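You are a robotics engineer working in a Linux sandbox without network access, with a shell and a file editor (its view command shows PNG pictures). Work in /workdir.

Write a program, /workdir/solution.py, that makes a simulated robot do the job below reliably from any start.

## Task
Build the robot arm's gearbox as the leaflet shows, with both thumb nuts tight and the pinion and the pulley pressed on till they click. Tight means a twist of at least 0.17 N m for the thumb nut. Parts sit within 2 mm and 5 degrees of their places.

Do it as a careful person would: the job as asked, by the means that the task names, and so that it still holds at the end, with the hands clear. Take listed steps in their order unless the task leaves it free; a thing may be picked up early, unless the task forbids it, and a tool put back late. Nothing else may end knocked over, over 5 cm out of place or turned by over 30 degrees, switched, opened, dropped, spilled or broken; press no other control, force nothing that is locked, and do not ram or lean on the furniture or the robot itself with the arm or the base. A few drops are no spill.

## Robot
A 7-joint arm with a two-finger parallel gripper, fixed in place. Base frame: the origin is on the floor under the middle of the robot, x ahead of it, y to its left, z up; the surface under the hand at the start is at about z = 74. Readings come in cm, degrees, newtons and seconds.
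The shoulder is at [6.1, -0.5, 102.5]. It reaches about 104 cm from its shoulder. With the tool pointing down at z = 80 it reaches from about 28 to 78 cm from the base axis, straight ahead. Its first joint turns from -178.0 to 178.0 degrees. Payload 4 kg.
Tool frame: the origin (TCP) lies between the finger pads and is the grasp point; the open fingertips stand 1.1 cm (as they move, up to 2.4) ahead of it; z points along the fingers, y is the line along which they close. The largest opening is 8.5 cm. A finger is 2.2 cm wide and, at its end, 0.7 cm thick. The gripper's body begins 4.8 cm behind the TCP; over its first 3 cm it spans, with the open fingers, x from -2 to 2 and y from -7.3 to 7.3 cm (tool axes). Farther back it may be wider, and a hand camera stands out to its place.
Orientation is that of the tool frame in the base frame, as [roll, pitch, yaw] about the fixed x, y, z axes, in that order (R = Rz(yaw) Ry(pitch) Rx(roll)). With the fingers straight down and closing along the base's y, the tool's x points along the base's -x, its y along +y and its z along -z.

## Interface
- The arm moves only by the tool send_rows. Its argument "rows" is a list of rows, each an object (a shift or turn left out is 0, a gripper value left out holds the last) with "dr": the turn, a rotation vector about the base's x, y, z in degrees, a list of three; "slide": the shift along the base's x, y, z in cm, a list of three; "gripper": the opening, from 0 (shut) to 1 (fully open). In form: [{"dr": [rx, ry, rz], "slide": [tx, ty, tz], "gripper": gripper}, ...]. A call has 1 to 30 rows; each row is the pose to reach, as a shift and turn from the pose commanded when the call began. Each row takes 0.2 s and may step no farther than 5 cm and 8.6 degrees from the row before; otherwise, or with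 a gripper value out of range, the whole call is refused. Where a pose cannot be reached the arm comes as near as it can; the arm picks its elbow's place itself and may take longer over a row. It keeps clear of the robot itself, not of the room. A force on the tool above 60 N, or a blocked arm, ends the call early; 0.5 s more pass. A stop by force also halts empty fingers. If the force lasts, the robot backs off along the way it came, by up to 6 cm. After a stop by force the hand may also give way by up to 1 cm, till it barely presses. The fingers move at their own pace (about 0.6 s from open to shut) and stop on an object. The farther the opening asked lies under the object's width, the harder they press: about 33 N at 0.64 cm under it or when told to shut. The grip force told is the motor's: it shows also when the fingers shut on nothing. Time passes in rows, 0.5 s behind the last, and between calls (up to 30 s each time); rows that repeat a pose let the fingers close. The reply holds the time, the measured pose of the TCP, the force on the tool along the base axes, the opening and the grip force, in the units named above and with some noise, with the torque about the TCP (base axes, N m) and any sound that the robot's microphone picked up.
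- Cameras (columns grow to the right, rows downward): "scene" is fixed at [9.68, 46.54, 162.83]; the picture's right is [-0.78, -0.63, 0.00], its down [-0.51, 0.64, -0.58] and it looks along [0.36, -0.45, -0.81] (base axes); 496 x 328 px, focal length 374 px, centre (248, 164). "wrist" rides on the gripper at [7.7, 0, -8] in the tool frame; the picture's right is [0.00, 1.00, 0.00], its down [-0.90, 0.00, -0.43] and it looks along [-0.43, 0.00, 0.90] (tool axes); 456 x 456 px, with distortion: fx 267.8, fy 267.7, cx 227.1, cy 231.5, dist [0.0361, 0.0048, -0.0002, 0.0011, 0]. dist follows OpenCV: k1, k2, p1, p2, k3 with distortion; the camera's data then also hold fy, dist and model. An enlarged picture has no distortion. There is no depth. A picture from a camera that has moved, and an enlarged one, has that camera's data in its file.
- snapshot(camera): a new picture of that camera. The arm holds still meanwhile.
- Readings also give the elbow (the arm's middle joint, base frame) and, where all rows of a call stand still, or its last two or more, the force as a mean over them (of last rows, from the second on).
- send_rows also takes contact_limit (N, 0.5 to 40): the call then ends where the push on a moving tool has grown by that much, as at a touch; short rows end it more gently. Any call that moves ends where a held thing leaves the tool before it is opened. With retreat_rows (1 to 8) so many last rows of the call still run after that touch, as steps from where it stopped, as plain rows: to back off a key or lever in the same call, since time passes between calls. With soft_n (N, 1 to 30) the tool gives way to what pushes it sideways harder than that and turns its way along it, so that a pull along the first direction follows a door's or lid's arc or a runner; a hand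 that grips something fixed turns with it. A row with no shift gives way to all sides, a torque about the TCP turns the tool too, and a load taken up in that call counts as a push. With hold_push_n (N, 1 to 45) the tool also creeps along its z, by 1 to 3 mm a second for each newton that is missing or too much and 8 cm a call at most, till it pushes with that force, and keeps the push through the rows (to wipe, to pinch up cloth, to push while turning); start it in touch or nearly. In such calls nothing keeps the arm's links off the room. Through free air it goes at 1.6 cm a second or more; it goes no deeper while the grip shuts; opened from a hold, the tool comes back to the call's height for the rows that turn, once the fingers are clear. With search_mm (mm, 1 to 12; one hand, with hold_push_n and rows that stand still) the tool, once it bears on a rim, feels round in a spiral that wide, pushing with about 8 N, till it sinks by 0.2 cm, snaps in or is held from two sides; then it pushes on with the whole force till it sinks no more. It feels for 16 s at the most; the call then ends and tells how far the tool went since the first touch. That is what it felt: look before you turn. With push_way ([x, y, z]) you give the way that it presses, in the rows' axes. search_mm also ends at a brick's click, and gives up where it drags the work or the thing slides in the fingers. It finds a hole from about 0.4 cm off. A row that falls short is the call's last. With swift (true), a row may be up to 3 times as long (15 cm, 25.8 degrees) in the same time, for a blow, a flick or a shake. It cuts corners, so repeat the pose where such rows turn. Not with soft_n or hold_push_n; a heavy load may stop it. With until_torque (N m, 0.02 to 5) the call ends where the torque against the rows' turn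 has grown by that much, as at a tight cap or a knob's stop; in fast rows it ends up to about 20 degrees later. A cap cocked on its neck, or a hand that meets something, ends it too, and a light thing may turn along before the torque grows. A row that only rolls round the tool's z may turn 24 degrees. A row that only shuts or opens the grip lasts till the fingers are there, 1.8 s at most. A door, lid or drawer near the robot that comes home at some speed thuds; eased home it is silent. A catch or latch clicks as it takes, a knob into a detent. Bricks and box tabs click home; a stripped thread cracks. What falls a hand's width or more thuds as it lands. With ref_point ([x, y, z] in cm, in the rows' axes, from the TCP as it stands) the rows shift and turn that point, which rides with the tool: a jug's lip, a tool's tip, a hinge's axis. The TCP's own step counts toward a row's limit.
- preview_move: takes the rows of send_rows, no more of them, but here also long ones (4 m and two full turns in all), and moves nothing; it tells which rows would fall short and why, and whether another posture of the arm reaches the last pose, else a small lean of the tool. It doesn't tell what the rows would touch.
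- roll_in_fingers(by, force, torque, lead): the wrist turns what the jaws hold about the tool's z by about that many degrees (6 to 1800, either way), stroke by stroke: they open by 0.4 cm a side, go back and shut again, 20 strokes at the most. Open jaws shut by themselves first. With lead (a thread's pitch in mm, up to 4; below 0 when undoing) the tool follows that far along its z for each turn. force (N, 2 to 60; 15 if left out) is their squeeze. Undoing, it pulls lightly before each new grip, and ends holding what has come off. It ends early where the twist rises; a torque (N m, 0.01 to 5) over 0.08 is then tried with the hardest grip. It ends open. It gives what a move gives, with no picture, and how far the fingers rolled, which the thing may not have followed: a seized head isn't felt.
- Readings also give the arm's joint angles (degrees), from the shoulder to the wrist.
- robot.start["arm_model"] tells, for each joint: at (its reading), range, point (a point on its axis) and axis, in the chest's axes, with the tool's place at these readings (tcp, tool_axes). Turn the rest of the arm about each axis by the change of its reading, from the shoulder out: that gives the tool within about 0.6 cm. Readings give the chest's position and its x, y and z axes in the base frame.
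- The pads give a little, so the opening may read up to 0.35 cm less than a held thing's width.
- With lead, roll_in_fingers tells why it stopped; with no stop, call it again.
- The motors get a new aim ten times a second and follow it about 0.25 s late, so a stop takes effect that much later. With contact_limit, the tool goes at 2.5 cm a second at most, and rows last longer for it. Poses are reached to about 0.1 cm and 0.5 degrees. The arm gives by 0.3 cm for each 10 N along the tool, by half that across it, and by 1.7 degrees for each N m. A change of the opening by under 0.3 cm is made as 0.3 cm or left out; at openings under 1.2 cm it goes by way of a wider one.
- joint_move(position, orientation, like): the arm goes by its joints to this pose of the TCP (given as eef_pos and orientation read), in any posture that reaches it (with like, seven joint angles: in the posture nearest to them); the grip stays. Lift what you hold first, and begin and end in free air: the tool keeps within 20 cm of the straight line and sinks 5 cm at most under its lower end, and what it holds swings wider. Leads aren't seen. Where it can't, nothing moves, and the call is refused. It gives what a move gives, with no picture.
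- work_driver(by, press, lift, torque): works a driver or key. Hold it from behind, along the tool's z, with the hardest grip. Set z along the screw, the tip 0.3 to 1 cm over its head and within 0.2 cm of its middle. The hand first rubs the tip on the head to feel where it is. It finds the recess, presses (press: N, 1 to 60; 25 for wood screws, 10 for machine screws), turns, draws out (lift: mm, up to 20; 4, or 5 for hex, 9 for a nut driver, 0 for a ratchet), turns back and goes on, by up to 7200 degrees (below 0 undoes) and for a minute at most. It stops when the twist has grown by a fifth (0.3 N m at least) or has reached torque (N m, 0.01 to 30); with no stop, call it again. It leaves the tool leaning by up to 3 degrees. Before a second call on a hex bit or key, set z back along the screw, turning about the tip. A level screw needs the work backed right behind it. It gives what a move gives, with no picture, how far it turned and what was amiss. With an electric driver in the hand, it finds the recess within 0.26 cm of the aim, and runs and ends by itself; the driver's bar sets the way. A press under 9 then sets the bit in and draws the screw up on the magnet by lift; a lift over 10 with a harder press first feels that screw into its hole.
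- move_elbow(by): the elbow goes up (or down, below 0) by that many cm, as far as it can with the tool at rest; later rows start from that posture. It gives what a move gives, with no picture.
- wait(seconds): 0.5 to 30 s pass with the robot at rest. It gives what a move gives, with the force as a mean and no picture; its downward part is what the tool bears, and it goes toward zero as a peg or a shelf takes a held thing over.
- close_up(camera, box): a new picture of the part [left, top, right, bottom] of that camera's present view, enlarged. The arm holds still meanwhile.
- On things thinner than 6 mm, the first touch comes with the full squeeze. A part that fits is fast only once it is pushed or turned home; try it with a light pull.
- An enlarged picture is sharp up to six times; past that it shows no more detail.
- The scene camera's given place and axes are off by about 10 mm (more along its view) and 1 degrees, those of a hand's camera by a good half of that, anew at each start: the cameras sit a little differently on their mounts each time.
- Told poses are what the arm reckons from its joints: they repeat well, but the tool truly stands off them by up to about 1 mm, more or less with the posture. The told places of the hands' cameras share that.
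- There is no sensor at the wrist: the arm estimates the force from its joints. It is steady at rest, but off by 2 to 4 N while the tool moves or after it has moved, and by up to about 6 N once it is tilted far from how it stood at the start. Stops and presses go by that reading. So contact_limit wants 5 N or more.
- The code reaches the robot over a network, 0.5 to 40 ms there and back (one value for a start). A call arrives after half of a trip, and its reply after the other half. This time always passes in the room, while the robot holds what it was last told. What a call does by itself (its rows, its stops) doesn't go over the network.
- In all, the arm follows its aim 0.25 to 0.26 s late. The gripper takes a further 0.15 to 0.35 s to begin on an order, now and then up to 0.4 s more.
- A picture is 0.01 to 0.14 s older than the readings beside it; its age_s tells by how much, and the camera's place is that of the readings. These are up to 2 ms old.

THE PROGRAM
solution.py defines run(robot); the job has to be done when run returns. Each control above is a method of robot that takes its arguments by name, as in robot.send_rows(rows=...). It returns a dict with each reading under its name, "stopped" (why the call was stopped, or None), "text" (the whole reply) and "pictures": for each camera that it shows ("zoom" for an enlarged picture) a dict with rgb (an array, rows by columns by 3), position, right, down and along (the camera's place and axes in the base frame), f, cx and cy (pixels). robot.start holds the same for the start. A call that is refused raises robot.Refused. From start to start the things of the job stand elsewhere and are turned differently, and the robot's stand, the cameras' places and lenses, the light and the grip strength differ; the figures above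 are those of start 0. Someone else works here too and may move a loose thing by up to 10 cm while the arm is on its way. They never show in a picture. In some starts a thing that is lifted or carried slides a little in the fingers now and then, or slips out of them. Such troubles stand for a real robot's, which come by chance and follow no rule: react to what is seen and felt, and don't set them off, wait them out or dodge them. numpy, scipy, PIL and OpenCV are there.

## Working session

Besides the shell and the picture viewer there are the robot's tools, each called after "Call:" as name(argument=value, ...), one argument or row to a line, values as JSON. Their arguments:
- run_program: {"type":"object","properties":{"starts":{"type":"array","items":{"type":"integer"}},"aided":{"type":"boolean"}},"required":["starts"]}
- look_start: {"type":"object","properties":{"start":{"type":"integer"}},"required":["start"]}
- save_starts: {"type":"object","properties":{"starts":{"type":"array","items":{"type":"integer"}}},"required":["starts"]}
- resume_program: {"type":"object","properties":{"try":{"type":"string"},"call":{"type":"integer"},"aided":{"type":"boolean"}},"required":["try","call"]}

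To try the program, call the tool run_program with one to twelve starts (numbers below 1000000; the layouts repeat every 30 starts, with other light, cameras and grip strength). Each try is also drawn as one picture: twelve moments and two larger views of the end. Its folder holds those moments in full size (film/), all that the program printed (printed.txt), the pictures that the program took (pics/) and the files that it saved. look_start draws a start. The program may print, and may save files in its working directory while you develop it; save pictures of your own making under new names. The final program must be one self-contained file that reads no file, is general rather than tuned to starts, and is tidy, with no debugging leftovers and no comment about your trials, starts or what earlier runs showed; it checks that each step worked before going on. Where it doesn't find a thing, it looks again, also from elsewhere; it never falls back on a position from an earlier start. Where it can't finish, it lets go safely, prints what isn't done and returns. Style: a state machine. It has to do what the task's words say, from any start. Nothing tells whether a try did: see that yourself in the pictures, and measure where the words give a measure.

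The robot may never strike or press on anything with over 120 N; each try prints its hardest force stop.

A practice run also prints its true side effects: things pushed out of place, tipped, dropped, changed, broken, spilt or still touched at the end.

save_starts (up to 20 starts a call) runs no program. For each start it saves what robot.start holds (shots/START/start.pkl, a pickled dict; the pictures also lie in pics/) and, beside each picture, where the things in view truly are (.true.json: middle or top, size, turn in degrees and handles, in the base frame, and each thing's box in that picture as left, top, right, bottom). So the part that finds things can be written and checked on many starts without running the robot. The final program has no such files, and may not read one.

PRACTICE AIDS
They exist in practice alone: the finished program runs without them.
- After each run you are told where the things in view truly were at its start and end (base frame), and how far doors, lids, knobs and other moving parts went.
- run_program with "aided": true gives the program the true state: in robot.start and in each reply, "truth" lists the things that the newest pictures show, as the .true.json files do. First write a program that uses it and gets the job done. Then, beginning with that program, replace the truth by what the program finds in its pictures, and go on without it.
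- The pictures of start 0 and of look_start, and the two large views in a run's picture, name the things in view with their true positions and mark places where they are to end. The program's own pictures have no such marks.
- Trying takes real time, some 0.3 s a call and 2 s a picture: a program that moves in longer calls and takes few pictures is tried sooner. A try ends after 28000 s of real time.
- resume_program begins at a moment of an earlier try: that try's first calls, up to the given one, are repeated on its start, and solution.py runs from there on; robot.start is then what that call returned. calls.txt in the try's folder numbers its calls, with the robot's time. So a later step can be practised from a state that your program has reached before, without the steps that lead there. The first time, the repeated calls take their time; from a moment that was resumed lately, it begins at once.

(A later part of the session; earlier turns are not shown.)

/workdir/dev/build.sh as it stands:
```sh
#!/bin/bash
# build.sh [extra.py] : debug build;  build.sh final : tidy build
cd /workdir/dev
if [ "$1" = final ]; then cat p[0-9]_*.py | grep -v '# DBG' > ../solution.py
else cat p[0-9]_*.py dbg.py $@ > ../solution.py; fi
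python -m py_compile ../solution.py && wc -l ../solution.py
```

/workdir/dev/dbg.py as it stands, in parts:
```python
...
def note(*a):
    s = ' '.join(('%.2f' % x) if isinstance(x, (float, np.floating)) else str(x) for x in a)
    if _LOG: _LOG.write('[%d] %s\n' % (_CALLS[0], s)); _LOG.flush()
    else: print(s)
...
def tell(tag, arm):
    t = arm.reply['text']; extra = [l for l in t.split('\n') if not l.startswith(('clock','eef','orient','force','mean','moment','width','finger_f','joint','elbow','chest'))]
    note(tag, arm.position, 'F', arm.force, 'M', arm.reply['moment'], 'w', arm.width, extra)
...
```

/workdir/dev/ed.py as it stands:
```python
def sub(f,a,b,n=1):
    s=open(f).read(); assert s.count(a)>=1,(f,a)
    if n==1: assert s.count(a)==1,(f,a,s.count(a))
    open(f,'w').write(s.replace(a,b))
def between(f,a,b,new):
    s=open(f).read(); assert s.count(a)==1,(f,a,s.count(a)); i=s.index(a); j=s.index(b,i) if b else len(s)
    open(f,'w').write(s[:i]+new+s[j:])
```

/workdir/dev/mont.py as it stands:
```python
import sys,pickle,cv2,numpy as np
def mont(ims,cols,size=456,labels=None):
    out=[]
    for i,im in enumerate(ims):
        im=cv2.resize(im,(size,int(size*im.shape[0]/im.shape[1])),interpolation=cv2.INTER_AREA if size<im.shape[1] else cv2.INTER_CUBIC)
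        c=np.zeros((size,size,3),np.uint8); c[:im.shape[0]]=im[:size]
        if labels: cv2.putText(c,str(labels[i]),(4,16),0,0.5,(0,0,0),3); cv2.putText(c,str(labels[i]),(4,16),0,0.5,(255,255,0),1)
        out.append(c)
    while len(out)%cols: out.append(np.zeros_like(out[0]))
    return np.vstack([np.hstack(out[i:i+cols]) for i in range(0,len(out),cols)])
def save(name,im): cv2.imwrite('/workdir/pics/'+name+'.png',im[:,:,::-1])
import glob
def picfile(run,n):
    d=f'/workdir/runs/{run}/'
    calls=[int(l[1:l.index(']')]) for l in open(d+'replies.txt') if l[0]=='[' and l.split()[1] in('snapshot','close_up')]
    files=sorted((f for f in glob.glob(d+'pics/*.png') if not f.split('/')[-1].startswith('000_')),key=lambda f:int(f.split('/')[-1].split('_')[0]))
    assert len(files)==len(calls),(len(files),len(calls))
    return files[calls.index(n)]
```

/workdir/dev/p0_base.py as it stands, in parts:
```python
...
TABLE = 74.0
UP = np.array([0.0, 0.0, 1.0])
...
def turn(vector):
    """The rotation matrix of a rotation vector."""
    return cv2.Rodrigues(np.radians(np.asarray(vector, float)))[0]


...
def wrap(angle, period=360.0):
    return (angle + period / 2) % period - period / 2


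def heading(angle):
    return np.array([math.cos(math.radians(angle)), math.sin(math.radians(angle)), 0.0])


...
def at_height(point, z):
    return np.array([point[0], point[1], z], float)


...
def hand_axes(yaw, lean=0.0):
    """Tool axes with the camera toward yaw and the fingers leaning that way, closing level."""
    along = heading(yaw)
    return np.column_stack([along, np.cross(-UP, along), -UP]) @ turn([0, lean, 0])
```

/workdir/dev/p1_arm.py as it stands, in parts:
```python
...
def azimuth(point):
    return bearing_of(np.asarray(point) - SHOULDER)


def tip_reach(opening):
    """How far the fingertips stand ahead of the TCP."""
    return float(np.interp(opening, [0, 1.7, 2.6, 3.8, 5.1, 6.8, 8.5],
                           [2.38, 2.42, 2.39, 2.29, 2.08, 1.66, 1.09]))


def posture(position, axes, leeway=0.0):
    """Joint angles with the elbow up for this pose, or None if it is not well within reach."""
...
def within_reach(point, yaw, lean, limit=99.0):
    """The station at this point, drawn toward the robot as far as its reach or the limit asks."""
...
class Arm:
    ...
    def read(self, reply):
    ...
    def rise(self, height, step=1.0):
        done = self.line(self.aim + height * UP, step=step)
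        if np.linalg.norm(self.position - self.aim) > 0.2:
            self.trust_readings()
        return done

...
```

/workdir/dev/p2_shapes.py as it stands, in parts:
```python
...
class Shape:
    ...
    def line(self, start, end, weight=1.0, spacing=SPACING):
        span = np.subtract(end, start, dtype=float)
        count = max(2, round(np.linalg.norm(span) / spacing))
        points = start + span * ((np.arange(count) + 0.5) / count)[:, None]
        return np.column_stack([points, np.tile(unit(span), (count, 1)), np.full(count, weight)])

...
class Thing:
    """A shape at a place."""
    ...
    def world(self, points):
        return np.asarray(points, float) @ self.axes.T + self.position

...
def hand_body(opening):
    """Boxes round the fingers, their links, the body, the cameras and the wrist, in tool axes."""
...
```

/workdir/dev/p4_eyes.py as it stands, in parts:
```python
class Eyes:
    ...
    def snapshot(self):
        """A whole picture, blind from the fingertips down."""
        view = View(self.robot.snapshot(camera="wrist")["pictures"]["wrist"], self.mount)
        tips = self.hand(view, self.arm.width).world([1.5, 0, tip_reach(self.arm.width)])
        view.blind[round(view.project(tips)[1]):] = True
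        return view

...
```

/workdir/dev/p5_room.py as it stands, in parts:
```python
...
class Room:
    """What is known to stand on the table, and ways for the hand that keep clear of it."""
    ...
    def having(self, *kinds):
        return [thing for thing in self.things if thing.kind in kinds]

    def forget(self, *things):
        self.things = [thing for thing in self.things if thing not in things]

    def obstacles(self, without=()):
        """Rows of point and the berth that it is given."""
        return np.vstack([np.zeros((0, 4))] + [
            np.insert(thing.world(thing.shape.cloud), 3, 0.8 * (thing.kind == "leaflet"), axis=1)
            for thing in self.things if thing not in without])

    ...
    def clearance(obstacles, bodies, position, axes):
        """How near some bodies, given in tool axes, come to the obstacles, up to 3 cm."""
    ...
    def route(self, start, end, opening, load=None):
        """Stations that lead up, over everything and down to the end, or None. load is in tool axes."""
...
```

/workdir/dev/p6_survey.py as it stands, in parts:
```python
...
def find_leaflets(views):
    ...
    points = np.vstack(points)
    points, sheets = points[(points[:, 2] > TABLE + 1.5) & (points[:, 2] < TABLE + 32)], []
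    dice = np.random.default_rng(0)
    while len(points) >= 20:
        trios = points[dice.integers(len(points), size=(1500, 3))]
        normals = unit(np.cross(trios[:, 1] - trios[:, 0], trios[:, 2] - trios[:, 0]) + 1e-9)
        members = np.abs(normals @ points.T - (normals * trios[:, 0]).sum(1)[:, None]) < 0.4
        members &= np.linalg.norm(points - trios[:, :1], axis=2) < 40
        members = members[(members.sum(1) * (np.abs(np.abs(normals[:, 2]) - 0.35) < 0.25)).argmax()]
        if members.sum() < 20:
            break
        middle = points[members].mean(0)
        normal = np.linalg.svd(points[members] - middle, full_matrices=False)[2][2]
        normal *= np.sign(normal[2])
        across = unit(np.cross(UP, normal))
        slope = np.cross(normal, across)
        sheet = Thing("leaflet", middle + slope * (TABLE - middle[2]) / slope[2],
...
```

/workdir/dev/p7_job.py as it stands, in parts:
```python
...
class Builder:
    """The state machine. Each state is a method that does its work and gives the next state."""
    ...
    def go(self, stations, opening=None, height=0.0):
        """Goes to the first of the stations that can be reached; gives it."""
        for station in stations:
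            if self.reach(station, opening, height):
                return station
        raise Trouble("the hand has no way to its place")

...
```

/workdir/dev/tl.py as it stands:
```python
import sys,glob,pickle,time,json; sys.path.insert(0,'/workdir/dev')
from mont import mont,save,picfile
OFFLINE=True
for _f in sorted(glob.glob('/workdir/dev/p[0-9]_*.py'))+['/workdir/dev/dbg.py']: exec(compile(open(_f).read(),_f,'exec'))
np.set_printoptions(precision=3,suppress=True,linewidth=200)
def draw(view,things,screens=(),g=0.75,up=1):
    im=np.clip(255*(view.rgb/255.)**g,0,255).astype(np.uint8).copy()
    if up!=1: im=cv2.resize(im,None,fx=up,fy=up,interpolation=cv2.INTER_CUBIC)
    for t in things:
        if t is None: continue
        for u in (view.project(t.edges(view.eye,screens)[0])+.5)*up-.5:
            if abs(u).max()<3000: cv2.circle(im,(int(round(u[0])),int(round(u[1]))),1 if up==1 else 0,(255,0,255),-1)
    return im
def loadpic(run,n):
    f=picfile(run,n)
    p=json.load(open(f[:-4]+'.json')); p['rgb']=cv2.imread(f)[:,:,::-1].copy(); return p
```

View /workdir/runs/018_start3/film.png

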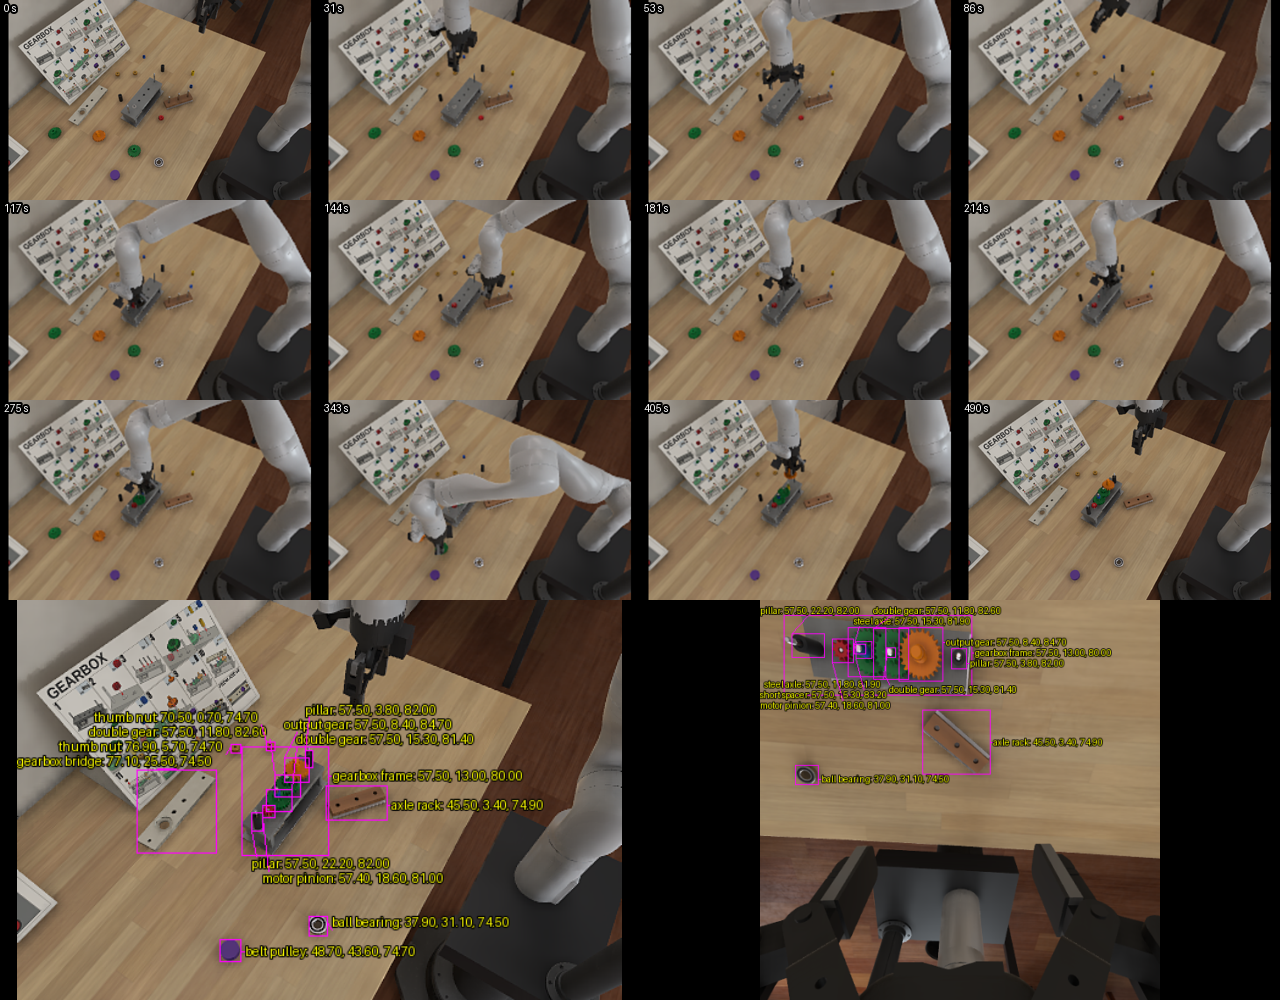

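```bash
cd /workdir/dev && sed -n 140,343p p2_shapes.py
```

```text
class Assembly(Shape):
    """Several things as one shape."""

    def __init__(self, members):
        super().__init__()
        self.members = list(members)

    def hides(self, points, eye):
        return np.any([thing.shape.hides(thing.local(points), thing.local(eye)) for thing in self.members], 0)

    def trace(self, eye):
        return np.vstack([np.column_stack(thing.edges(eye, [other for other in self.members if other is not thing]))
                          for thing in self.members])

    def hulls(self):
        return [points for thing in self.members for points in thing.hulls()]

    @cached_property
    def cloud(self):
        return np.vstack([thing.world(thing.shape.cloud) for thing in self.members])


@dataclass(eq=False)
class Thing:
    """A shape at a place."""
    kind: str
    position: np.ndarray
    axes: np.ndarray = field(default_factory=lambda: np.eye(3))
    score: float = 0.0
    shape: Shape = None

    def __post_init__(self):
        self.position = np.array(self.position, float)
        self.shape = self.shape or SHAPES[self.kind]

    def world(self, points):
        return np.asarray(points, float) @ self.axes.T + self.position

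    def local(self, points):
        return (np.asarray(points, float) - self.position) @ self.axes

    def moved(self, shift=(0, 0, 0), twist=(0, 0, 0), pivot=None):
        spin = turn(twist)
        pivot = self.position if pivot is None else pivot
        return Thing(self.kind, pivot + spin @ (self.position - pivot) + shift, spin @ self.axes,
                     self.score, self.shape)

    def foot_down(self):
        """The same thing; if its ends are alike, with the lower one called its foot."""
        flip = self.kind in SYMMETRIC and self.tilt > 90
        return self.moved(twist=180 * flip * self.axes[:, 0], pivot=self.middle)

    def relative_to(self, other):
        return Thing(self.kind, other.local(self.position), other.axes.T @ self.axes, self.score, self.shape)

    def carried_by(self, other):
        """The inverse of relative_to."""
        return Thing(self.kind, other.world(self.position), other.axes @ self.axes, self.score, self.shape)

    def edges(self, eye, screens=()):
        """Points, tangents and weights of the edges seen from eye, past the screening things."""
        lines = self.shape.edges(self.local(eye))
        points = self.world(lines[:, :3])
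        seen = np.ones(len(points), bool)
        for screen in screens:
            seen &= ~screen.shape.hides(screen.local(points), screen.local(eye))
        return points[seen], lines[seen, 3:6] @ self.axes.T, lines[seen, 6]

    def hulls(self):
        return [self.world(points) for points in self.shape.hulls()]

    def pieces(self):
        if isinstance(self.shape, Assembly):
            return [member.carried_by(self) for member in self.shape.members]
        return [self]

    @property
    def yaw(self):
        return bearing_of(self.axes[:, 0])

    @property
    def tilt(self):
        return math.degrees(math.acos(np.clip(self.axes[2, 2], -1, 1)))

    @property
    def floor(self):
        """The height of its lowest point."""
        return min(points[:, 2].min() for points in self.hulls())

    @property
    def top(self):
        return max(points[:, 2].max() for points in self.hulls())

    @property
    def toppled(self):
        return self.tilt > (35 if self.kind == "bridge" else 8)

    @property
    def middle(self):
        return self.world(self.shape.ball[0])


# Places along the frame, and heights over its foot.
MOTOR, AXLES, STUDS = -5.6, (-2.2, 1.2, 4.6), (-9.2, 9.2)
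PLATE, BOSS, MOTOR_TOP, STUD_TOP = 6.2, 6.3, 7.6, 12.1
AXLE_FOOT, AXLE_TOP = 5.0, 10.8
RACK_SLOTS, RACK_FLOOR = (-4.4, 0.0, 4.4), 0.4


def frame_shape():
    shape = Shape().slab((-10.4, -3.2, 5.2), (10.4, 3.2, PLATE))
    shape.slabs.append((np.array([-10.8, -4.0, 0.0]), np.array([10.8, 4.0, 0.4])))
    shape.ring(0.85, PLATE + 0.05, MOTOR).drum(0.25, BOSS, MOTOR_TOP, MOTOR, (0, 0.07))
    for x in AXLES:
        shape.ring(0.85, BOSS, x, 0.5).ring(0.5, BOSS, x, 0.7).ring(0.41, PLATE, x, 2.0)
    for x in STUDS:
        shape.drum(0.3, PLATE, STUD_TOP, x, (0, 0.1))
    return shape


def bridge_shape():
    shape = Shape().slab((-10.4, -2.4, 0), (10.4, 2.4, 1.0))
    for x in AXLES[:2]:
        shape.bore(0.43, 0, 1.0, x, 0.09)
    for x in STUDS:
        shape.bore(0.34, 0, 1.0, x, 0.09)
    shape.bores.append((AXLES[2], 1.77, 0.5, 1.2, 0.0))
    return shape.bore(1.09, 0, 0.5, AXLES[2]).ring(1.77, 0.9, AXLES[2]).ring(1.87, 1.0, AXLES[2], 0.6)


def rack_shape():
    shape = Shape().slab((-6.2, -1.5, 0.3), (6.2, 1.5, 1.8)).slab((-6.2, -2.1, 0), (6.2, 2.1, 0.3))
    for x in RACK_SLOTS:
        shape.bore(0.44, RACK_FLOOR, 1.8, x)
    return shape


def bearing_shape():
    shape = Shape().drum(1.75, 0, 1.0, bevels=(0.06, 0.06)).bore(0.85, 0, 1.0, bevel=0.065)
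    for z in (0.0, 1.0):
        shape.ring(1.49, z, weight=2.0).ring(1.11, z, weight=2.0)
    return shape


def pulley_shape():
    shape = Shape().drum(1.7, 0, 0.15).drum(1.7, 1.27, 1.4)
    shape.drums.append((0.0, 1.48, 0.1, 1.3, (0.0, 0.0), True))
    return shape.ring(0.66, 0.0)


SHAPES = {
    "frame": frame_shape(),
    "bridge": bridge_shape(),
    "hole": Shape().ring(0.41, -0.1).ring(0.5, 0.0, weight=0.5).ring(0.85, 0.0, weight=0.3),
    "shaft": Shape().drum(0.25, BOSS - MOTOR_TOP, 0, bevels=(0, 0.07)),
    "stud": Shape().drum(0.3, -1.2, 0, bevels=(0, 0.1)),
    "rack": rack_shape(),
    "leaflet": Shape().slab((-22, -0.4, 0), (22, 0.4, 31)),
    "pinion": Shape().gear(10, 0.76, 1.16, 0, 1.4).bore(0.25, 0, 1.4, bevel=0.09),
    "axle": Shape().drum(0.4, 0, 5.8, bevels=(0.12, 0.12)).ring(0.28, 0, weight=2.0).ring(0.28, 5.8, weight=2.0),
    "double gear": Shape().gear(24, 2.16, 2.55, 0, 1.0).gear(10, 0.76, 1.16, 0.9, 2.3).bore(0.42, 0, 2.3, bevel=0.08),
    "output gear": Shape().gear(24, 2.16, 2.55, 0, 1.0).drum(0.82, 1.0, 2.7, bevels=(0, 0.07))
                          .drum(0.64, 2.7, 4.0, bevels=(0, 0.12)).ring(0.42, 0.0),
    "short spacer": Shape().drum(0.7, 0, 1.2).bore(0.42, 0, 1.2, bevel=0.08),
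    "long spacer": Shape().drum(0.7, 0, 2.4).bore(0.42, 0, 2.4, bevel=0.08),
    "pillar": Shape().drum(0.85, 0, 3.7).bore(0.335, 0, 3.7, bevel=0.1),
    "thumb nut": Shape().drum(1.08, 0.5, 1.4).drum(0.65, 0, 0.5).bore(0.32, 0, 1.4).ring(0.32, 1.4),
    "bearing": bearing_shape(),
    "pulley": pulley_shape(),
}
HEIGHTS = {kind: shape.cloud[:, 2].max() for kind, shape in SHAPES.items() if kind != "hole"}
RADII = {kind: np.hypot(*SHAPES[kind].cloud[:, :2].T).max() for kind in HEIGHTS}
RESTS = {kind: (0, 90) for kind in HEIGHTS} | {
    "double gear": (0, 90, 137, 180), "output gear": (0, 90, 123), "thumb nut": (0, 49, 90, 180),
    "pulley": (0, 90, 180), "bridge": (0,)}
SYMMETRIC = ("pinion", "axle", "short spacer", "long spacer", "pillar", "bearing")
TOOTH_PITCH = {"pinion": 36.0, "double gear": 15.0, "output gear": 15.0}


def finger_shape(opening):
    shape, tip = Shape(), tip_reach(opening)
    for side in (-1, 1):
        ys = sorted([side * (opening / 2 - 0.04), side * (opening / 2 + 1.4)])
        shape.slab((-1.25, ys[0], tip - 5.0), (1.25, ys[1], tip + 0.12))
    return shape


@lru_cache(64)
def hand_body(opening):
    """Boxes round the fingers, their links, the body, the cameras and the wrist, in tool axes."""
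    shape, tip, half = Shape(), tip_reach(opening), opening / 2
    knuckle = 6.0 + 0.16 * opening
    for wide, inner, outer, back, front in (
            (1.1, half, half + 0.75, tip - 3.8, tip),
            (0.9, half + 0.75, half + 1.45, tip - 3.8, tip - 0.5),
            (1.4, half, half + 2.6, tip - 5.6, tip - 3.7),
            (2.0, max(half - 1, 1.0), (half + 2.6 + knuckle) / 2, -4.8, tip - 5.6),
            (2.0, 0.0, knuckle, -9.0, -4.8)):
        shape.slab((-wide, inner, back), (wide, outer, front)).slab((-wide, -outer, back), (wide, -inner, front))
    shape.slab((3.5, -2.4, -12.0), (11.0, 2.4, -6.6)).slab((-6.0, -2.0, -13.0), (-3.0, 2.0, -8.3))
    shape.slab((-4.2, -4.4, -33.0), (4.2, 4.4, -7.8)).slab((3.5, -4.6, -17.0), (8.6, 4.6, -12.8))
    return Thing("hand", np.zeros(3), shape=shape)
```

```bash
cd /workdir/dev && cat > t7.py <<'EOF'
exec(open('/workdir/dev/tl.py').read())
def leaflet(x,y,yaw,tilt=30):
    across=heading(yaw); back=heading(yaw+90)
    slope=math.cos(math.radians(tilt))*UP+math.sin(math.radians(tilt))*back
    normal=np.cross(across,slope)
    return Thing("leaflet",[x,y,TABLE],np.column_stack([across,-normal,slope]))
room=Room()
part=Thing("bridge",[77.2,25.6,74],turn(UP*93))
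room.things=[leaflet(82.78,9.1,-92.3),Thing("frame",[57.5,13,74],turn(UP*-90)),part,Thing("thumb nut",[70.5,.6,74]),Thing("thumb nut",[77,5.6,74])]
print(room.things[0].world([[-22,0,0],[22,0,0],[0,0,31]]))
opening=6.0
yaw = azimuth(part.position) + wrap(part.yaw + 90 - azimuth(part.position), 180)
start=(np.array([57.5,7,90.5]),90.0,0)
for lean in (16, 24, 32, 40):
    corner = part.position + 0.3 * UP + (3.1 + 0.7 * math.tan(math.radians(lean))) * heading(yaw)
    position, axes = corner - hand_axes(yaw, lean) @ [-1.1, 0, tip_reach(opening)], hand_axes(yaw, lean)
    print(lean,position,posture(position, axes),room.clearance(room.obstacles([part]), [hand_body(opening)], position, axes),
      room.clearance(room.obstacles(), [hand_body(opening)], position+2*UP, axes),
      room.route(start,within_reach(position+2*UP,yaw,lean),opening) is not None, room.route(start,within_reach(position+2*UP,yaw,lean),8.5) is not None)
EOF
timeout 200 python3 t7.py
```

```text
[[ 83.663  31.082  74.   ]
 [ 81.897 -12.882  74.   ]
 [ 98.268   8.478 100.847]]
16 [81.041 25.801 76.389] [ 20.893  74.637   0.     29.184   5.555  61.03  -19.939] -0.6875151691288053 0.027548548822805996 False False
24 [80.856 25.792 76.444] [ 22.007  67.497   0.     48.725  11.525  41.528 -26.147] -0.15845764166022613 0.8449285928348214 True True
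32 [80.681 25.782 76.458] [ 23.182  63.872   0.     61.794  24.619  26.032 -39.693] 0.04780034200719818 0.9789514125522008 True True
40 [80.531 25.775 76.43 ] [ 24.384  62.431   0.     71.575  60.03   15.697 -75.776] 0.14630526693633095 1.1382812527053967 True True
```

```bash
cd /workdir/runs && grep -n -B6 -A4 "TROUBLE" 018_start9/log.txt | cut -c1-240; for n in $(grep TROUBLE 018_start9/log.txt | sed 's/^\[\([0-9]*\)\].*/\1/'); do grep -A1 -e "^\[$((n-1))\]" -e "^\[$n\]" -e "^\[$((n+1))\]" 018_start9/replies.txt | cut -c1-520; done
```

```text
230-[291] -- fetch bridge
231-[293] look [-0.01 -0.03  0.01] 0.76 1.08 lean 0.00
232-[293] -- pick bridge
233-[294] grasp Grasp(cost=np.float64(-1.2532220213824408), station=(array([64.3 , 14.55, 76.39]), np.float64(88.0731621170921), 0), width=4.8, opening=6.199999999999999) laying (np.float64(0.0), np.float64(0.0)) [10.4 55.2 -7.2 70.   7.3 5
234-[297] grip 4.80 [-0.13  0.06  2.37] 0.79
235-[298] -- aim bridge
236:[299] TROUBLE the hand was stopped on its way stopped in row 1: the held thing left the tool; the commanded pose is now the measured one T [([64.2, 14.5, 74.5], 0, [-1.5, 11.6, 0.5])]
237-[299] -- recover bridge
238-[301] -- search bridge
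239-[303] bridge template 0.69 0.32
240-[303] bridge [64.34 14.55 74.  ] -91.35 0.84
--
287-[356] look [-0.01  0.    0.  ] 0.59 0.84 lean 40.00
288-[356] -- pick thumb nut 2
289-[357] grasp Grasp(cost=np.float64(0.6608885467250885), station=(array([ 77.53, -12.84,  77.  ]), np.float64(70.07666235026456), 40), width=2.14, opening=3.54) laying (np.float64(40.0), np.float64(0.26666670288921474)) [-29.8  81.7 -23.3
290-[360] grip 2.16 [-1.03  0.08  2.96] 0.53
291-[361] -- aim thumb nut 2
292-[361] -- set_down thumb nut 2
293:[362] TROUBLE the hand was stopped on its way stopped in row 1: the held thing left the tool; the commanded pose is now the measured one T [([77.9, -11.7, 74.7], 0)]
294-[362] -- recover thumb nut 2
295-[364] -- search thumb nut 2
296-[367] identify [ 78.07 -11.68  75.  ] [('thumb nut', 1.15), ('bearing', 0.24)]
297-[373] fallen thumb nut [ 77.91 -11.71  74.71] [(0, np.float64(0.0), 1.15), (49, np.float64(-0.0), 0.53), (90, np.float64(-0.0), 0.33), (180, np.float64(0.1), 0.62), (9, np.float64(-0.1), 0.94)]
--
335-[412] -- fetch bearing
336-[414] look [-0.05  0.02  0.04] 0.89 1.11 lean 8.20
337-[414] -- pick bearing
338-[415] grasp Grasp(cost=np.float64(-0.8313765227569395), station=(array([66.51, 38.97, 76.97]), np.float64(30.235751993875503), 8), width=3.47, opening=4.87) laying (np.float64(8.0), np.float64(0.05333333333333334)) [32.  65.4 -2.4 45.8 
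339-[418] grip 3.43 [-0.38  0.07  2.87] 0.85
340-[419] -- aim bearing
341:[420] TROUBLE the hand was stopped on its way stopped in row 5: the held thing left the tool; the commanded pose is now the measured one T [([62.8, 41.4, 74.5], 180)]
342-[420] -- recover bearing
343-[421] -- search bearing
344-[424] identify [56.29 70.13 75.  ] [('output gear', 0.46), ('long spacer', 0.4)]
345-[425] identify [52.09 62.   75.  ] [('pillar', 0.33), ('bearing', 0.23)]
[298] send_rows {'rows': (3, {'slide': [0.0, 0.0, 3.0], 'dr': [0.0, 0.0, 0.0]})}
    clock: 464.7 | eef_pos: [64.3, 14.59, 79.48] | orientation: [180.0, 0.0, 87.9] | force: [0.5, -0.5, 1.2] | moment: [0.06, 0.02, -0.26] | width: 4.8 | finger_force: 0.0 | joint angles: [10.9, 53.6, -6.2, 69.6, 6.0, 57.0, 70.0] | joints allow a turn about the tool's z of: [280.0, -130.0]
[299] send_rows {'rows': (9, {'slide': [-15.94, -1.35, 10.98], 'dr': [0.02, -0.0, 1.66]})}
    clock: 465.5 | eef_pos: [64.36, 14.55, 81.03] | orientation: [179.9, 0.0, 87.9] | force: [0.3, 0.4, 2.0] | moment: [-0.09, 0.02, -0.14] | width: 0.0 | finger_force: 31.3 | joint angles: [10.8, 52.5, -6.4, 68.9, 6.0, 58.8, 70.1] | joints allow a turn about the tool's z of: [280.0, -130.0] | stopped in row 1: the held thing left the tool; the commanded pose is now the measured one
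[300] send_rows {'rows': (1, {'gripper': 0.16})}
    clock: 466.6 | eef_pos: [64.36, 14.54, 81.03] | orientation: [179.9, 0.0, 87.9] | force: [0.1, 0.3, 1.8] | mean force: [0.2, 0.35, 1.85] | moment: [-0.09, 0.0, -0.13] | width: 1.41 | finger_force: 0.2 | joint angles: [10.8, 52.5, -6.4, 68.9, 6.0, 58.9, 70.1] | joints allow a turn about the tool's z of: [280.0, -130.0]
[361] send_rows {'rows': (3, {'slide': [0.0, 0.0, 3.0], 'dr': [0.0, 0.0, 0.0]})}
    clock: 742.3 | eef_pos: [77.48, -12.84, 79.94] | orientation: [-179.8, -40.0, 70.0] | force: [0.4, 1.9, 1.5] | moment: [-0.27, 0.11, -0.23] | width: 2.16 | finger_force: 0.2 | joint angles: [-29.8, 80.7, -23.3, 22.4, -17.0, 82.2, 98.0] | joints allow a turn about the tool's z of: [280.0, -80.0]
[362] send_rows {'rows': (11, {'slide': [-9.13, -1.54, -1.06], 'dr': [-0.0, -0.0, 7.92]})}
    clock: 744.2 | eef_pos: [77.44, -12.82, 80.85] | orientation: [-179.8, -40.0, 70.0] | force: [1.1, 1.6, 0.8] | moment: [-0.27, 0.05, -0.1] | width: 0.0 | finger_force: 32.7 | joint angles: [-29.8, 79.9, -23.4, 22.7, -17.0, 82.5, 97.6] | joints allow a turn about the tool's z of: [280.0, -80.0] | stopped in row 1: the held thing left the tool; the commanded pose is now the measured one
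[363] send_rows {'rows': (1, {'gripper': 0.16})}
    clock: 745.3 | eef_pos: [77.46, -12.8, 80.89] | orientation: [-179.8, -40.1, 70.0] | force: [1.0, 1.8, 1.3] | mean force: [1.11, 1.84, 1.3] | moment: [-0.35, 0.04, -0.08] | width: 1.41 | finger_force: 0.0 | joint angles: [-29.8, 79.9, -23.4, 22.7, -17.0, 82.6, 97.6] | joints allow a turn about the tool's z of: [280.0, -80.0]
[419] send_rows {'rows': (3, {'slide': [0.0, 0.0, 3.0], 'dr': [0.0, 0.0, 0.0]})}
    clock: 993.4 | eef_pos: [66.49, 38.99, 80.0] | orientation: [-179.9, -8.1, 30.3] | force: [1.3, 1.4, 0.5] | moment: [-0.08, 0.27, -0.09] | width: 3.43 | finger_force: 40.4 | joint angles: [32.0, 64.2, -2.4, 44.7, 2.8, 63.0, -3.7] | joints allow a turn about the tool's z of: [190.0, -190.0]
[420] send_rows {'rows': (14, {'slide': [-13.93, -31.87, 10.92], 'dr': [0.09, -0.05, 59.5]})}
    clock: 994.9 | eef_pos: [66.53, 38.83, 90.93] | orientation: [-179.9, -8.2, 30.8] | force: [0.0, 0.5, 2.1] | moment: [-0.1, 0.13, -0.2] | width: 0.0 | finger_force: 31.5 | joint angles: [32.0, 59.4, -2.6, 35.1, 2.6, 77.4, -2.7] | joints allow a turn about the tool's z of: [180.0, -190.0] | heard: thud | stopped in row 5: the held thing left the tool; the commanded pose is now the measured one
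[421] send_rows {'rows': (1, {'gripper': 0.16})}
    clock: 996.0 | eef_pos: [66.53, 38.82, 90.93] | orientation: [-179.9, -8.2, 30.8] | force: [0.0, 0.4, 2.0] | mean force: [0.0, 0.38, 2.05] | moment: [-0.08, 0.13, -0.2] | width: 1.41 | finger_force: 0.0 | joint angles: [32.0, 59.4, -2.6, 35.1, 2.6, 77.4, -2.7] | joints allow a turn about the tool's z of: [180.0, -190.0]
```

```bash
cd /workdir/dev && python3 - <<'EOF'
import json,glob,math
for d in sorted(glob.glob('/workdir/shots/*'),key=lambda s:int(s.split('/')[-1])):
    for f in glob.glob(d+'/**/*scene*.true.json',recursive=True)[:1]:
        t=json.load(open(f)); t=t if isinstance(t,list) else t.get('things',t)
        b=[x for x in t if 'bridge' in x['name']]
        print(d.split('/')[-1],[(x.get('centre'),x.get('turn',x.get('yaw')),round(math.hypot(x['centre'][0]-6.1,x['centre'][1]),1)) for x in b],[x['name'] for x in t if 'leaf' in x['name']])
EOF
cat > x5.py <<'EOF'

def _bridge_truth(job):
    job.eyes.snapshot()
    return [(t['centre'], t.get('turn'), t.get('yaw'), t['tilt']) for t in job.robot.truth if 'bridge' in t['name']]
def _exp(self):
    arm, room = self.arm, self.room
    part = room.having('bridge')[0]
    opening = 3.6
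    for press, lean in ((0.0, 16), (0.25, 16), (0.1, 28)):
        yaw = azimuth(part.position) + wrap(part.yaw + 90 - azimuth(part.position), 180)
        stations = [(part.position + UP - hand_axes(yaw, lean) @ [-1.1, 0, tip_reach(opening)], yaw, lean)]
        position, yaw, lean = self.go(stations, opening, 2.0)
        note('before', _bridge_truth(self))
        arm.line(position + 0.5 * UP, hand_axes(yaw, lean))
        arm.line(position - 0.5 * UP, step=0.15, contact_limit=6); tell('touch', arm); note(arm.position - position)
        if press: arm.line(arm.aim - press * UP); tell('press', arm)
        arm.line(arm.aim - 1.5 * heading(yaw), step=0.3); tell('drag', arm)
        arm.rise(3)
        tr = _bridge_truth(self); note('after', tr)
        room.forget(part); part = Thing('bridge', at_height(tr[0][0], TABLE), part.axes); room.things.append(part)
    return None
Builder.fetch = _exp
EOF
cat > e1.py <<'EOF'
exec(open('ed.py').read())
sub('p6_survey.py',"(np.abs(np.abs(normals[:, 2]) - 0.35) < 0.25)","(np.abs(np.abs(normals[:, 2]) - 0.48) < 0.14)")
EOF
python3 e1.py && ./build.sh x5.py
```

```text
0 [([68.3, -0.6, 74.5], -84.0, 62.2)] []
1 [([68.7, -3.5, 74.5], -66.0, 62.7)] []
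2 [([65.3, 35.8, 74.5], -89.0, 69.2)] []
3 [([77.1, 25.5, 74.5], 93.0, 75.4)] []
4 [([72.6, 6.6, 74.5], -91.0, 66.8)] []
5 [([71.9, 15.0, 74.5], -92.0, 67.5)] []
6 [([66.0, 18.0, 74.5], -90.0, 62.5)] []
7 [([69.2, 3.2, 74.5], -85.0, 63.2)] []
8 [([62.3, 13.5, 74.5], -95.0, 57.8)] []
9 [([64.2, 14.5, 74.5], -92.0, 59.9)] []
10 [([71.0, 8.0, 74.5], -90.0, 65.4)] []
11 [([70.9, 0.8, 74.5], -85.0, 64.8)] []
12 [([69.1, 18.0, 74.5], 0.0, 65.5)] []
13 [([66.8, -9.7, 74.5], -115.0, 61.5)] []
14 [([65.7, 19.6, 74.5], -90.0, 62.7)] []
15 [([69.8, 14.7, 74.5], -94.0, 65.4)] []
16 [([72.8, 8.5, 74.5], -79.0, 67.2)] []
17 [([53.9, -21.0, 74.5], 106.0, 52.2)] []
18 [([66.7, 24.8, 74.5], -96.0, 65.5)] []
19 [([71.3, 13.1, 74.5], -90.0, 66.5)] []
2105 ../solution.py
```

Call:
run_program(
  starts=[3,33],
  aided=true,
)

```text
start 3: the program ran to its end; ended at 110 s after 89 calls; force stops 0; side effects: none; picture: runs/019_start3/film.png
truly, at the start (base frame, cm): gearbox frame middle [57.5, 13.0, 80.0], turned -90.0 degrees; steel axle middle [48.2, 6.9, 77.3], turned -126.0 degrees; steel axle middle [45.5, 3.4, 77.3], turned -126.0 degrees; steel axle middle [42.9, -0.2, 77.3], turned -126.0 degrees; double gear middle [48.3, 32.3, 75.1], turned 177.0 degrees; double gear middle [79.5, 43.2, 75.1], turned -178.0 degrees; output gear middle [63.8, 34.7, 76.0], turned -100.0 degrees; short spacer middle [73.0, -10.4, 74.6], turned -85.0 degrees; short spacer middle [44.6, -6.7, 74.6], turned -41.0 degrees; long spacer middle [47.4, -13.6, 75.2], turned -46.0 degrees; pillar middle [67.0, 16.1, 75.8], turned -99.0 degrees; pillar middle [60.7, -8.0, 75.8], turned -93.0 degrees; gearbox bridge middle [77.1, 25.5, 74.5], turned 93.0 degrees; ball bearing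 middle [37.9, 31.1, 74.5], turned 65.0 degrees; motor pinion middle [47.3, 14.6, 74.7], turned 113.0 degrees; thumb nut middle [70.5, 0.7, 74.7], turned -13.0 degrees
truly, at the end (base frame, cm): gearbox frame middle [57.5, 13.0, 80.0], turned -90.0 degrees; steel axle middle [48.2, 6.9, 77.3], turned -126.0 degrees; steel axle middle [45.5, 3.4, 77.3], turned -126.0 degrees; steel axle middle [42.9, -0.2, 77.3], turned -126.0 degrees; double gear middle [48.3, 32.3, 75.1], turned 177.0 degrees; double gear middle [79.5, 43.2, 75.1], turned -178.0 degrees; output gear middle [63.8, 34.7, 76.0], turned -100.0 degrees; short spacer middle [44.6, -6.7, 74.6], turned -41.0 degrees; long spacer middle [47.4, -13.6, 75.2], turned -46.0 degrees; pillar middle [67.0, 16.1, 75.8], turned -99.0 degrees; pillar middle [60.7, -8.0, 75.8], turned -93.0 degrees; gearbox bridge middle [73.4, 25.3, 74.5], turned 94.0 degrees; ball bearing middle [37.9, 31.1, 74.5], turned 65.0 degrees; motor pinion middle [47.3, 14.6, 74.7], turned 113.0 degrees; belt pulley middle [48.7, 43.6, 74.7], turned -86.0 degrees; gearbox leaflet middle [92.8, 9.0, 87.3], turned -92.0 degrees
Not done: pinion, axle 1, axle 2, axle 3, gear on axle 1, spacer on axle 2, spacer on axle 3, gear on axle 2, spacer on axle 1, output gear, pillar 1, pillar 2, bridge, thumb nut 1, thumb nut 2, bearing, pulley

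start 33: the program ran to its end; ended at 109 s after 89 calls; force stops 0; side effects: none; picture: runs/019_start33/film.png
truly, at the start (base frame, cm): gearbox frame middle [57.5, 13.0, 80.0], turned -90.0 degrees; steel axle middle [48.2, 6.9, 77.3], turned -126.0 degrees; steel axle middle [45.5, 3.4, 77.3], turned -126.0 degrees; steel axle middle [42.9, -0.2, 77.3], turned -126.0 degrees; double gear middle [48.3, 32.3, 75.1], turned 177.0 degrees; double gear middle [79.5, 43.2, 75.1], turned -178.0 degrees; output gear middle [63.8, 34.7, 76.0], turned -100.0 degrees; short spacer middle [73.0, -10.4, 74.6], turned -85.0 degrees; short spacer middle [44.6, -6.7, 74.6], turned -41.0 degrees; long spacer middle [47.4, -13.6, 75.2], turned -46.0 degrees; pillar middle [67.0, 16.1, 75.8], turned -99.0 degrees; pillar middle [60.7, -8.0, 75.8], turned -93.0 degrees; gearbox bridge middle [77.1, 25.5, 74.5], turned 93.0 degrees; ball bearing middle [37.9, 31.1, 74.5], turned 65.0 degrees; motor pinion middle [47.3, 14.6, 74.7], turned 113.0 degrees; thumb nut middle [70.5, 0.7, 74.7], turned -13.0 degrees
truly, at the end (base frame, cm): gearbox frame middle [57.5, 13.0, 80.0], turned -90.0 degrees; steel axle middle [48.2, 6.9, 77.3], turned -126.0 degrees; steel axle middle [45.5, 3.4, 77.3], turned -126.0 degrees; steel axle middle [42.9, -0.2, 77.3], turned -126.0 degrees; double gear middle [48.3, 32.3, 75.1], turned 177.0 degrees; double gear middle [79.5, 43.2, 75.1], turned -178.0 degrees; output gear middle [63.8, 34.7, 76.0], turned -100.0 degrees; short spacer middle [44.6, -6.7, 74.6], turned -41.0 degrees; long spacer middle [47.4, -13.6, 75.2], turned -46.0 degrees; pillar middle [67.0, 16.1, 75.8], turned -99.0 degrees; pillar middle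 [60.7, -8.0, 75.8], turned -93.0 degrees; gearbox bridge middle [73.6, 25.4, 74.5], turned 94.0 degrees; ball bearing middle [37.9, 31.1, 74.5], turned 65.0 degrees; motor pinion middle [47.3, 14.6, 74.7], turned 113.0 degrees; thumb nut middle [70.5, 0.7, 74.7], turned -13.0 degrees; thumb nut middle [76.9, 5.7, 74.7], turned -41.0 degrees
Not done: pinion, axle 1, axle 2, axle 3, gear on axle 1, spacer on axle 2, spacer on axle 3, gear on axle 2, spacer on axle 1, output gear, pillar 1, pillar 2, bridge, thumb nut 1, thumb nut 2, bearing, pulley
```

```bash
cd /workdir/runs && for s in 3 33; do sed -n '/STOCK/,$p' 019_start$s/log.txt | tail -n +2 | cut -c1-200; done
```

```text
[66] -- _exp pinion
[68] before [([77.1, 25.5, 74.5], None, 93.0, 0)]
[70] touch [77.73 25.67 77.55] F [0.2 0.3 1.3] M [0.09, 0.02, 0.15] w 3.56 ["stopped in row 7: the force on the tool changed by as much as was asked; the commanded pose now lies on the row's line, as 
[70] [0.06 0.06 0.03]
[71] drag [76.21 25.57 77.56] F [0.2 0.3 0.4] M [0.02, 0.05, 0.04] w 3.56 []
[73] after [([76.7, 25.5, 74.5], None, 94.0, 0)]
[75] before [([76.7, 25.5, 74.5], None, 94.0, 0)]
[77] touch [77.21 25.56 77.52] F [0.4 1.  5.7] M [0.0, 0.08, 0.1] w 3.56 []
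[77] [ 0.09  0.04 -0.  ]
[78] press [77.24 25.62 77.52] F [-1.9  0.3  8.8] M [0.08, 0.07, 0.16] w 3.60 []
[79] drag [75.96 25.51 77.52] F [2.1 2.  7.2] M [-0.07, 0.0, 0.0] w 3.56 []
[81] after [([75.1, 25.4, 74.5], None, 94.0, 0)]
[83] before [([75.1, 25.4, 74.5], None, 94.0, 0)]
[85] touch [75.   25.41 77.55] F [-1.8  0.6  2.6] M [0.02, 0.06, 0.07] w 3.56 ["stopped in row 7: the force on the tool changed by as much as was asked; the commanded pose now lies on the row's line, 
[85] [ 0.01  0.02 -0.  ]
[86] press [75.03 25.42 77.55] F [-1.3  0.4  4.1] M [0.09, 0.07, 0.12] w 3.56 []
[87] drag [73.48 25.33 77.55] F [0.5 0.5 4.4] M [0.12, 0.14, 0.09] w 3.56 []
[89] after [([73.4, 25.3, 74.5], None, 94.0, 0)]
[66] -- _exp pinion
[68] before [([77.1, 25.5, 74.5], None, 93.0, 0)]
[70] touch [77.54 25.6  77.53] F [-3.  -1.6  0.2] M [0.18, -0.32, 0.16] w 3.57 ["stopped in row 7: the force on the tool changed by as much as was asked; the commanded pose now lies on the row's line,
[70] [0.07 0.03 0.01]
[71] drag [76.   25.54 77.53] F [ 2.7 -0.4 -3.3] M [0.07, 0.37, 0.02] w 3.57 []
[73] after [([76.7, 25.6, 74.5], None, 94.0, 0)]
[75] before [([76.7, 25.6, 74.5], None, 94.0, 0)]
[77] touch [77.16 25.66 77.55] F [-0.4  0.5 -0.1] M [-0.03, -0.16, 0.04] w 3.57 ["stopped in row 7: the force on the tool changed by as much as was asked; the commanded pose now lies on the row's line
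[77] [0.04 0.04 0.03]
[78] press [77.16 25.65 77.54] F [-2.1 -0.3  2.1] M [0.07, -0.25, 0.05] w 3.59 []
[79] drag [75.76 25.52 77.52] F [ 0.8 -1.1  1.8] M [0.37, -0.03, 0.05] w 3.57 []
[81] after [([75.2, 25.4, 74.5], None, 94.0, 0)]
[83] before [([75.2, 25.4, 74.5], None, 94.0, 0)]
[85] touch [75.14 25.42 77.56] F [0.6 0.1 3.6] M [-0.08, 0.12, 0.09] w 3.59 []
[85] [0.05 0.03 0.01]
[86] press [75.15 25.43 77.56] F [0.1 0.1 4.7] M [-0.09, 0.13, 0.12] w 3.59 []
[87] drag [73.9  25.38 77.54] F [ 2.4 -1.   4.5] M [0.26, 0.11, 0.01] w 3.59 []
[89] after [([73.6, 25.4, 74.5], None, 94.0, 0)]
```

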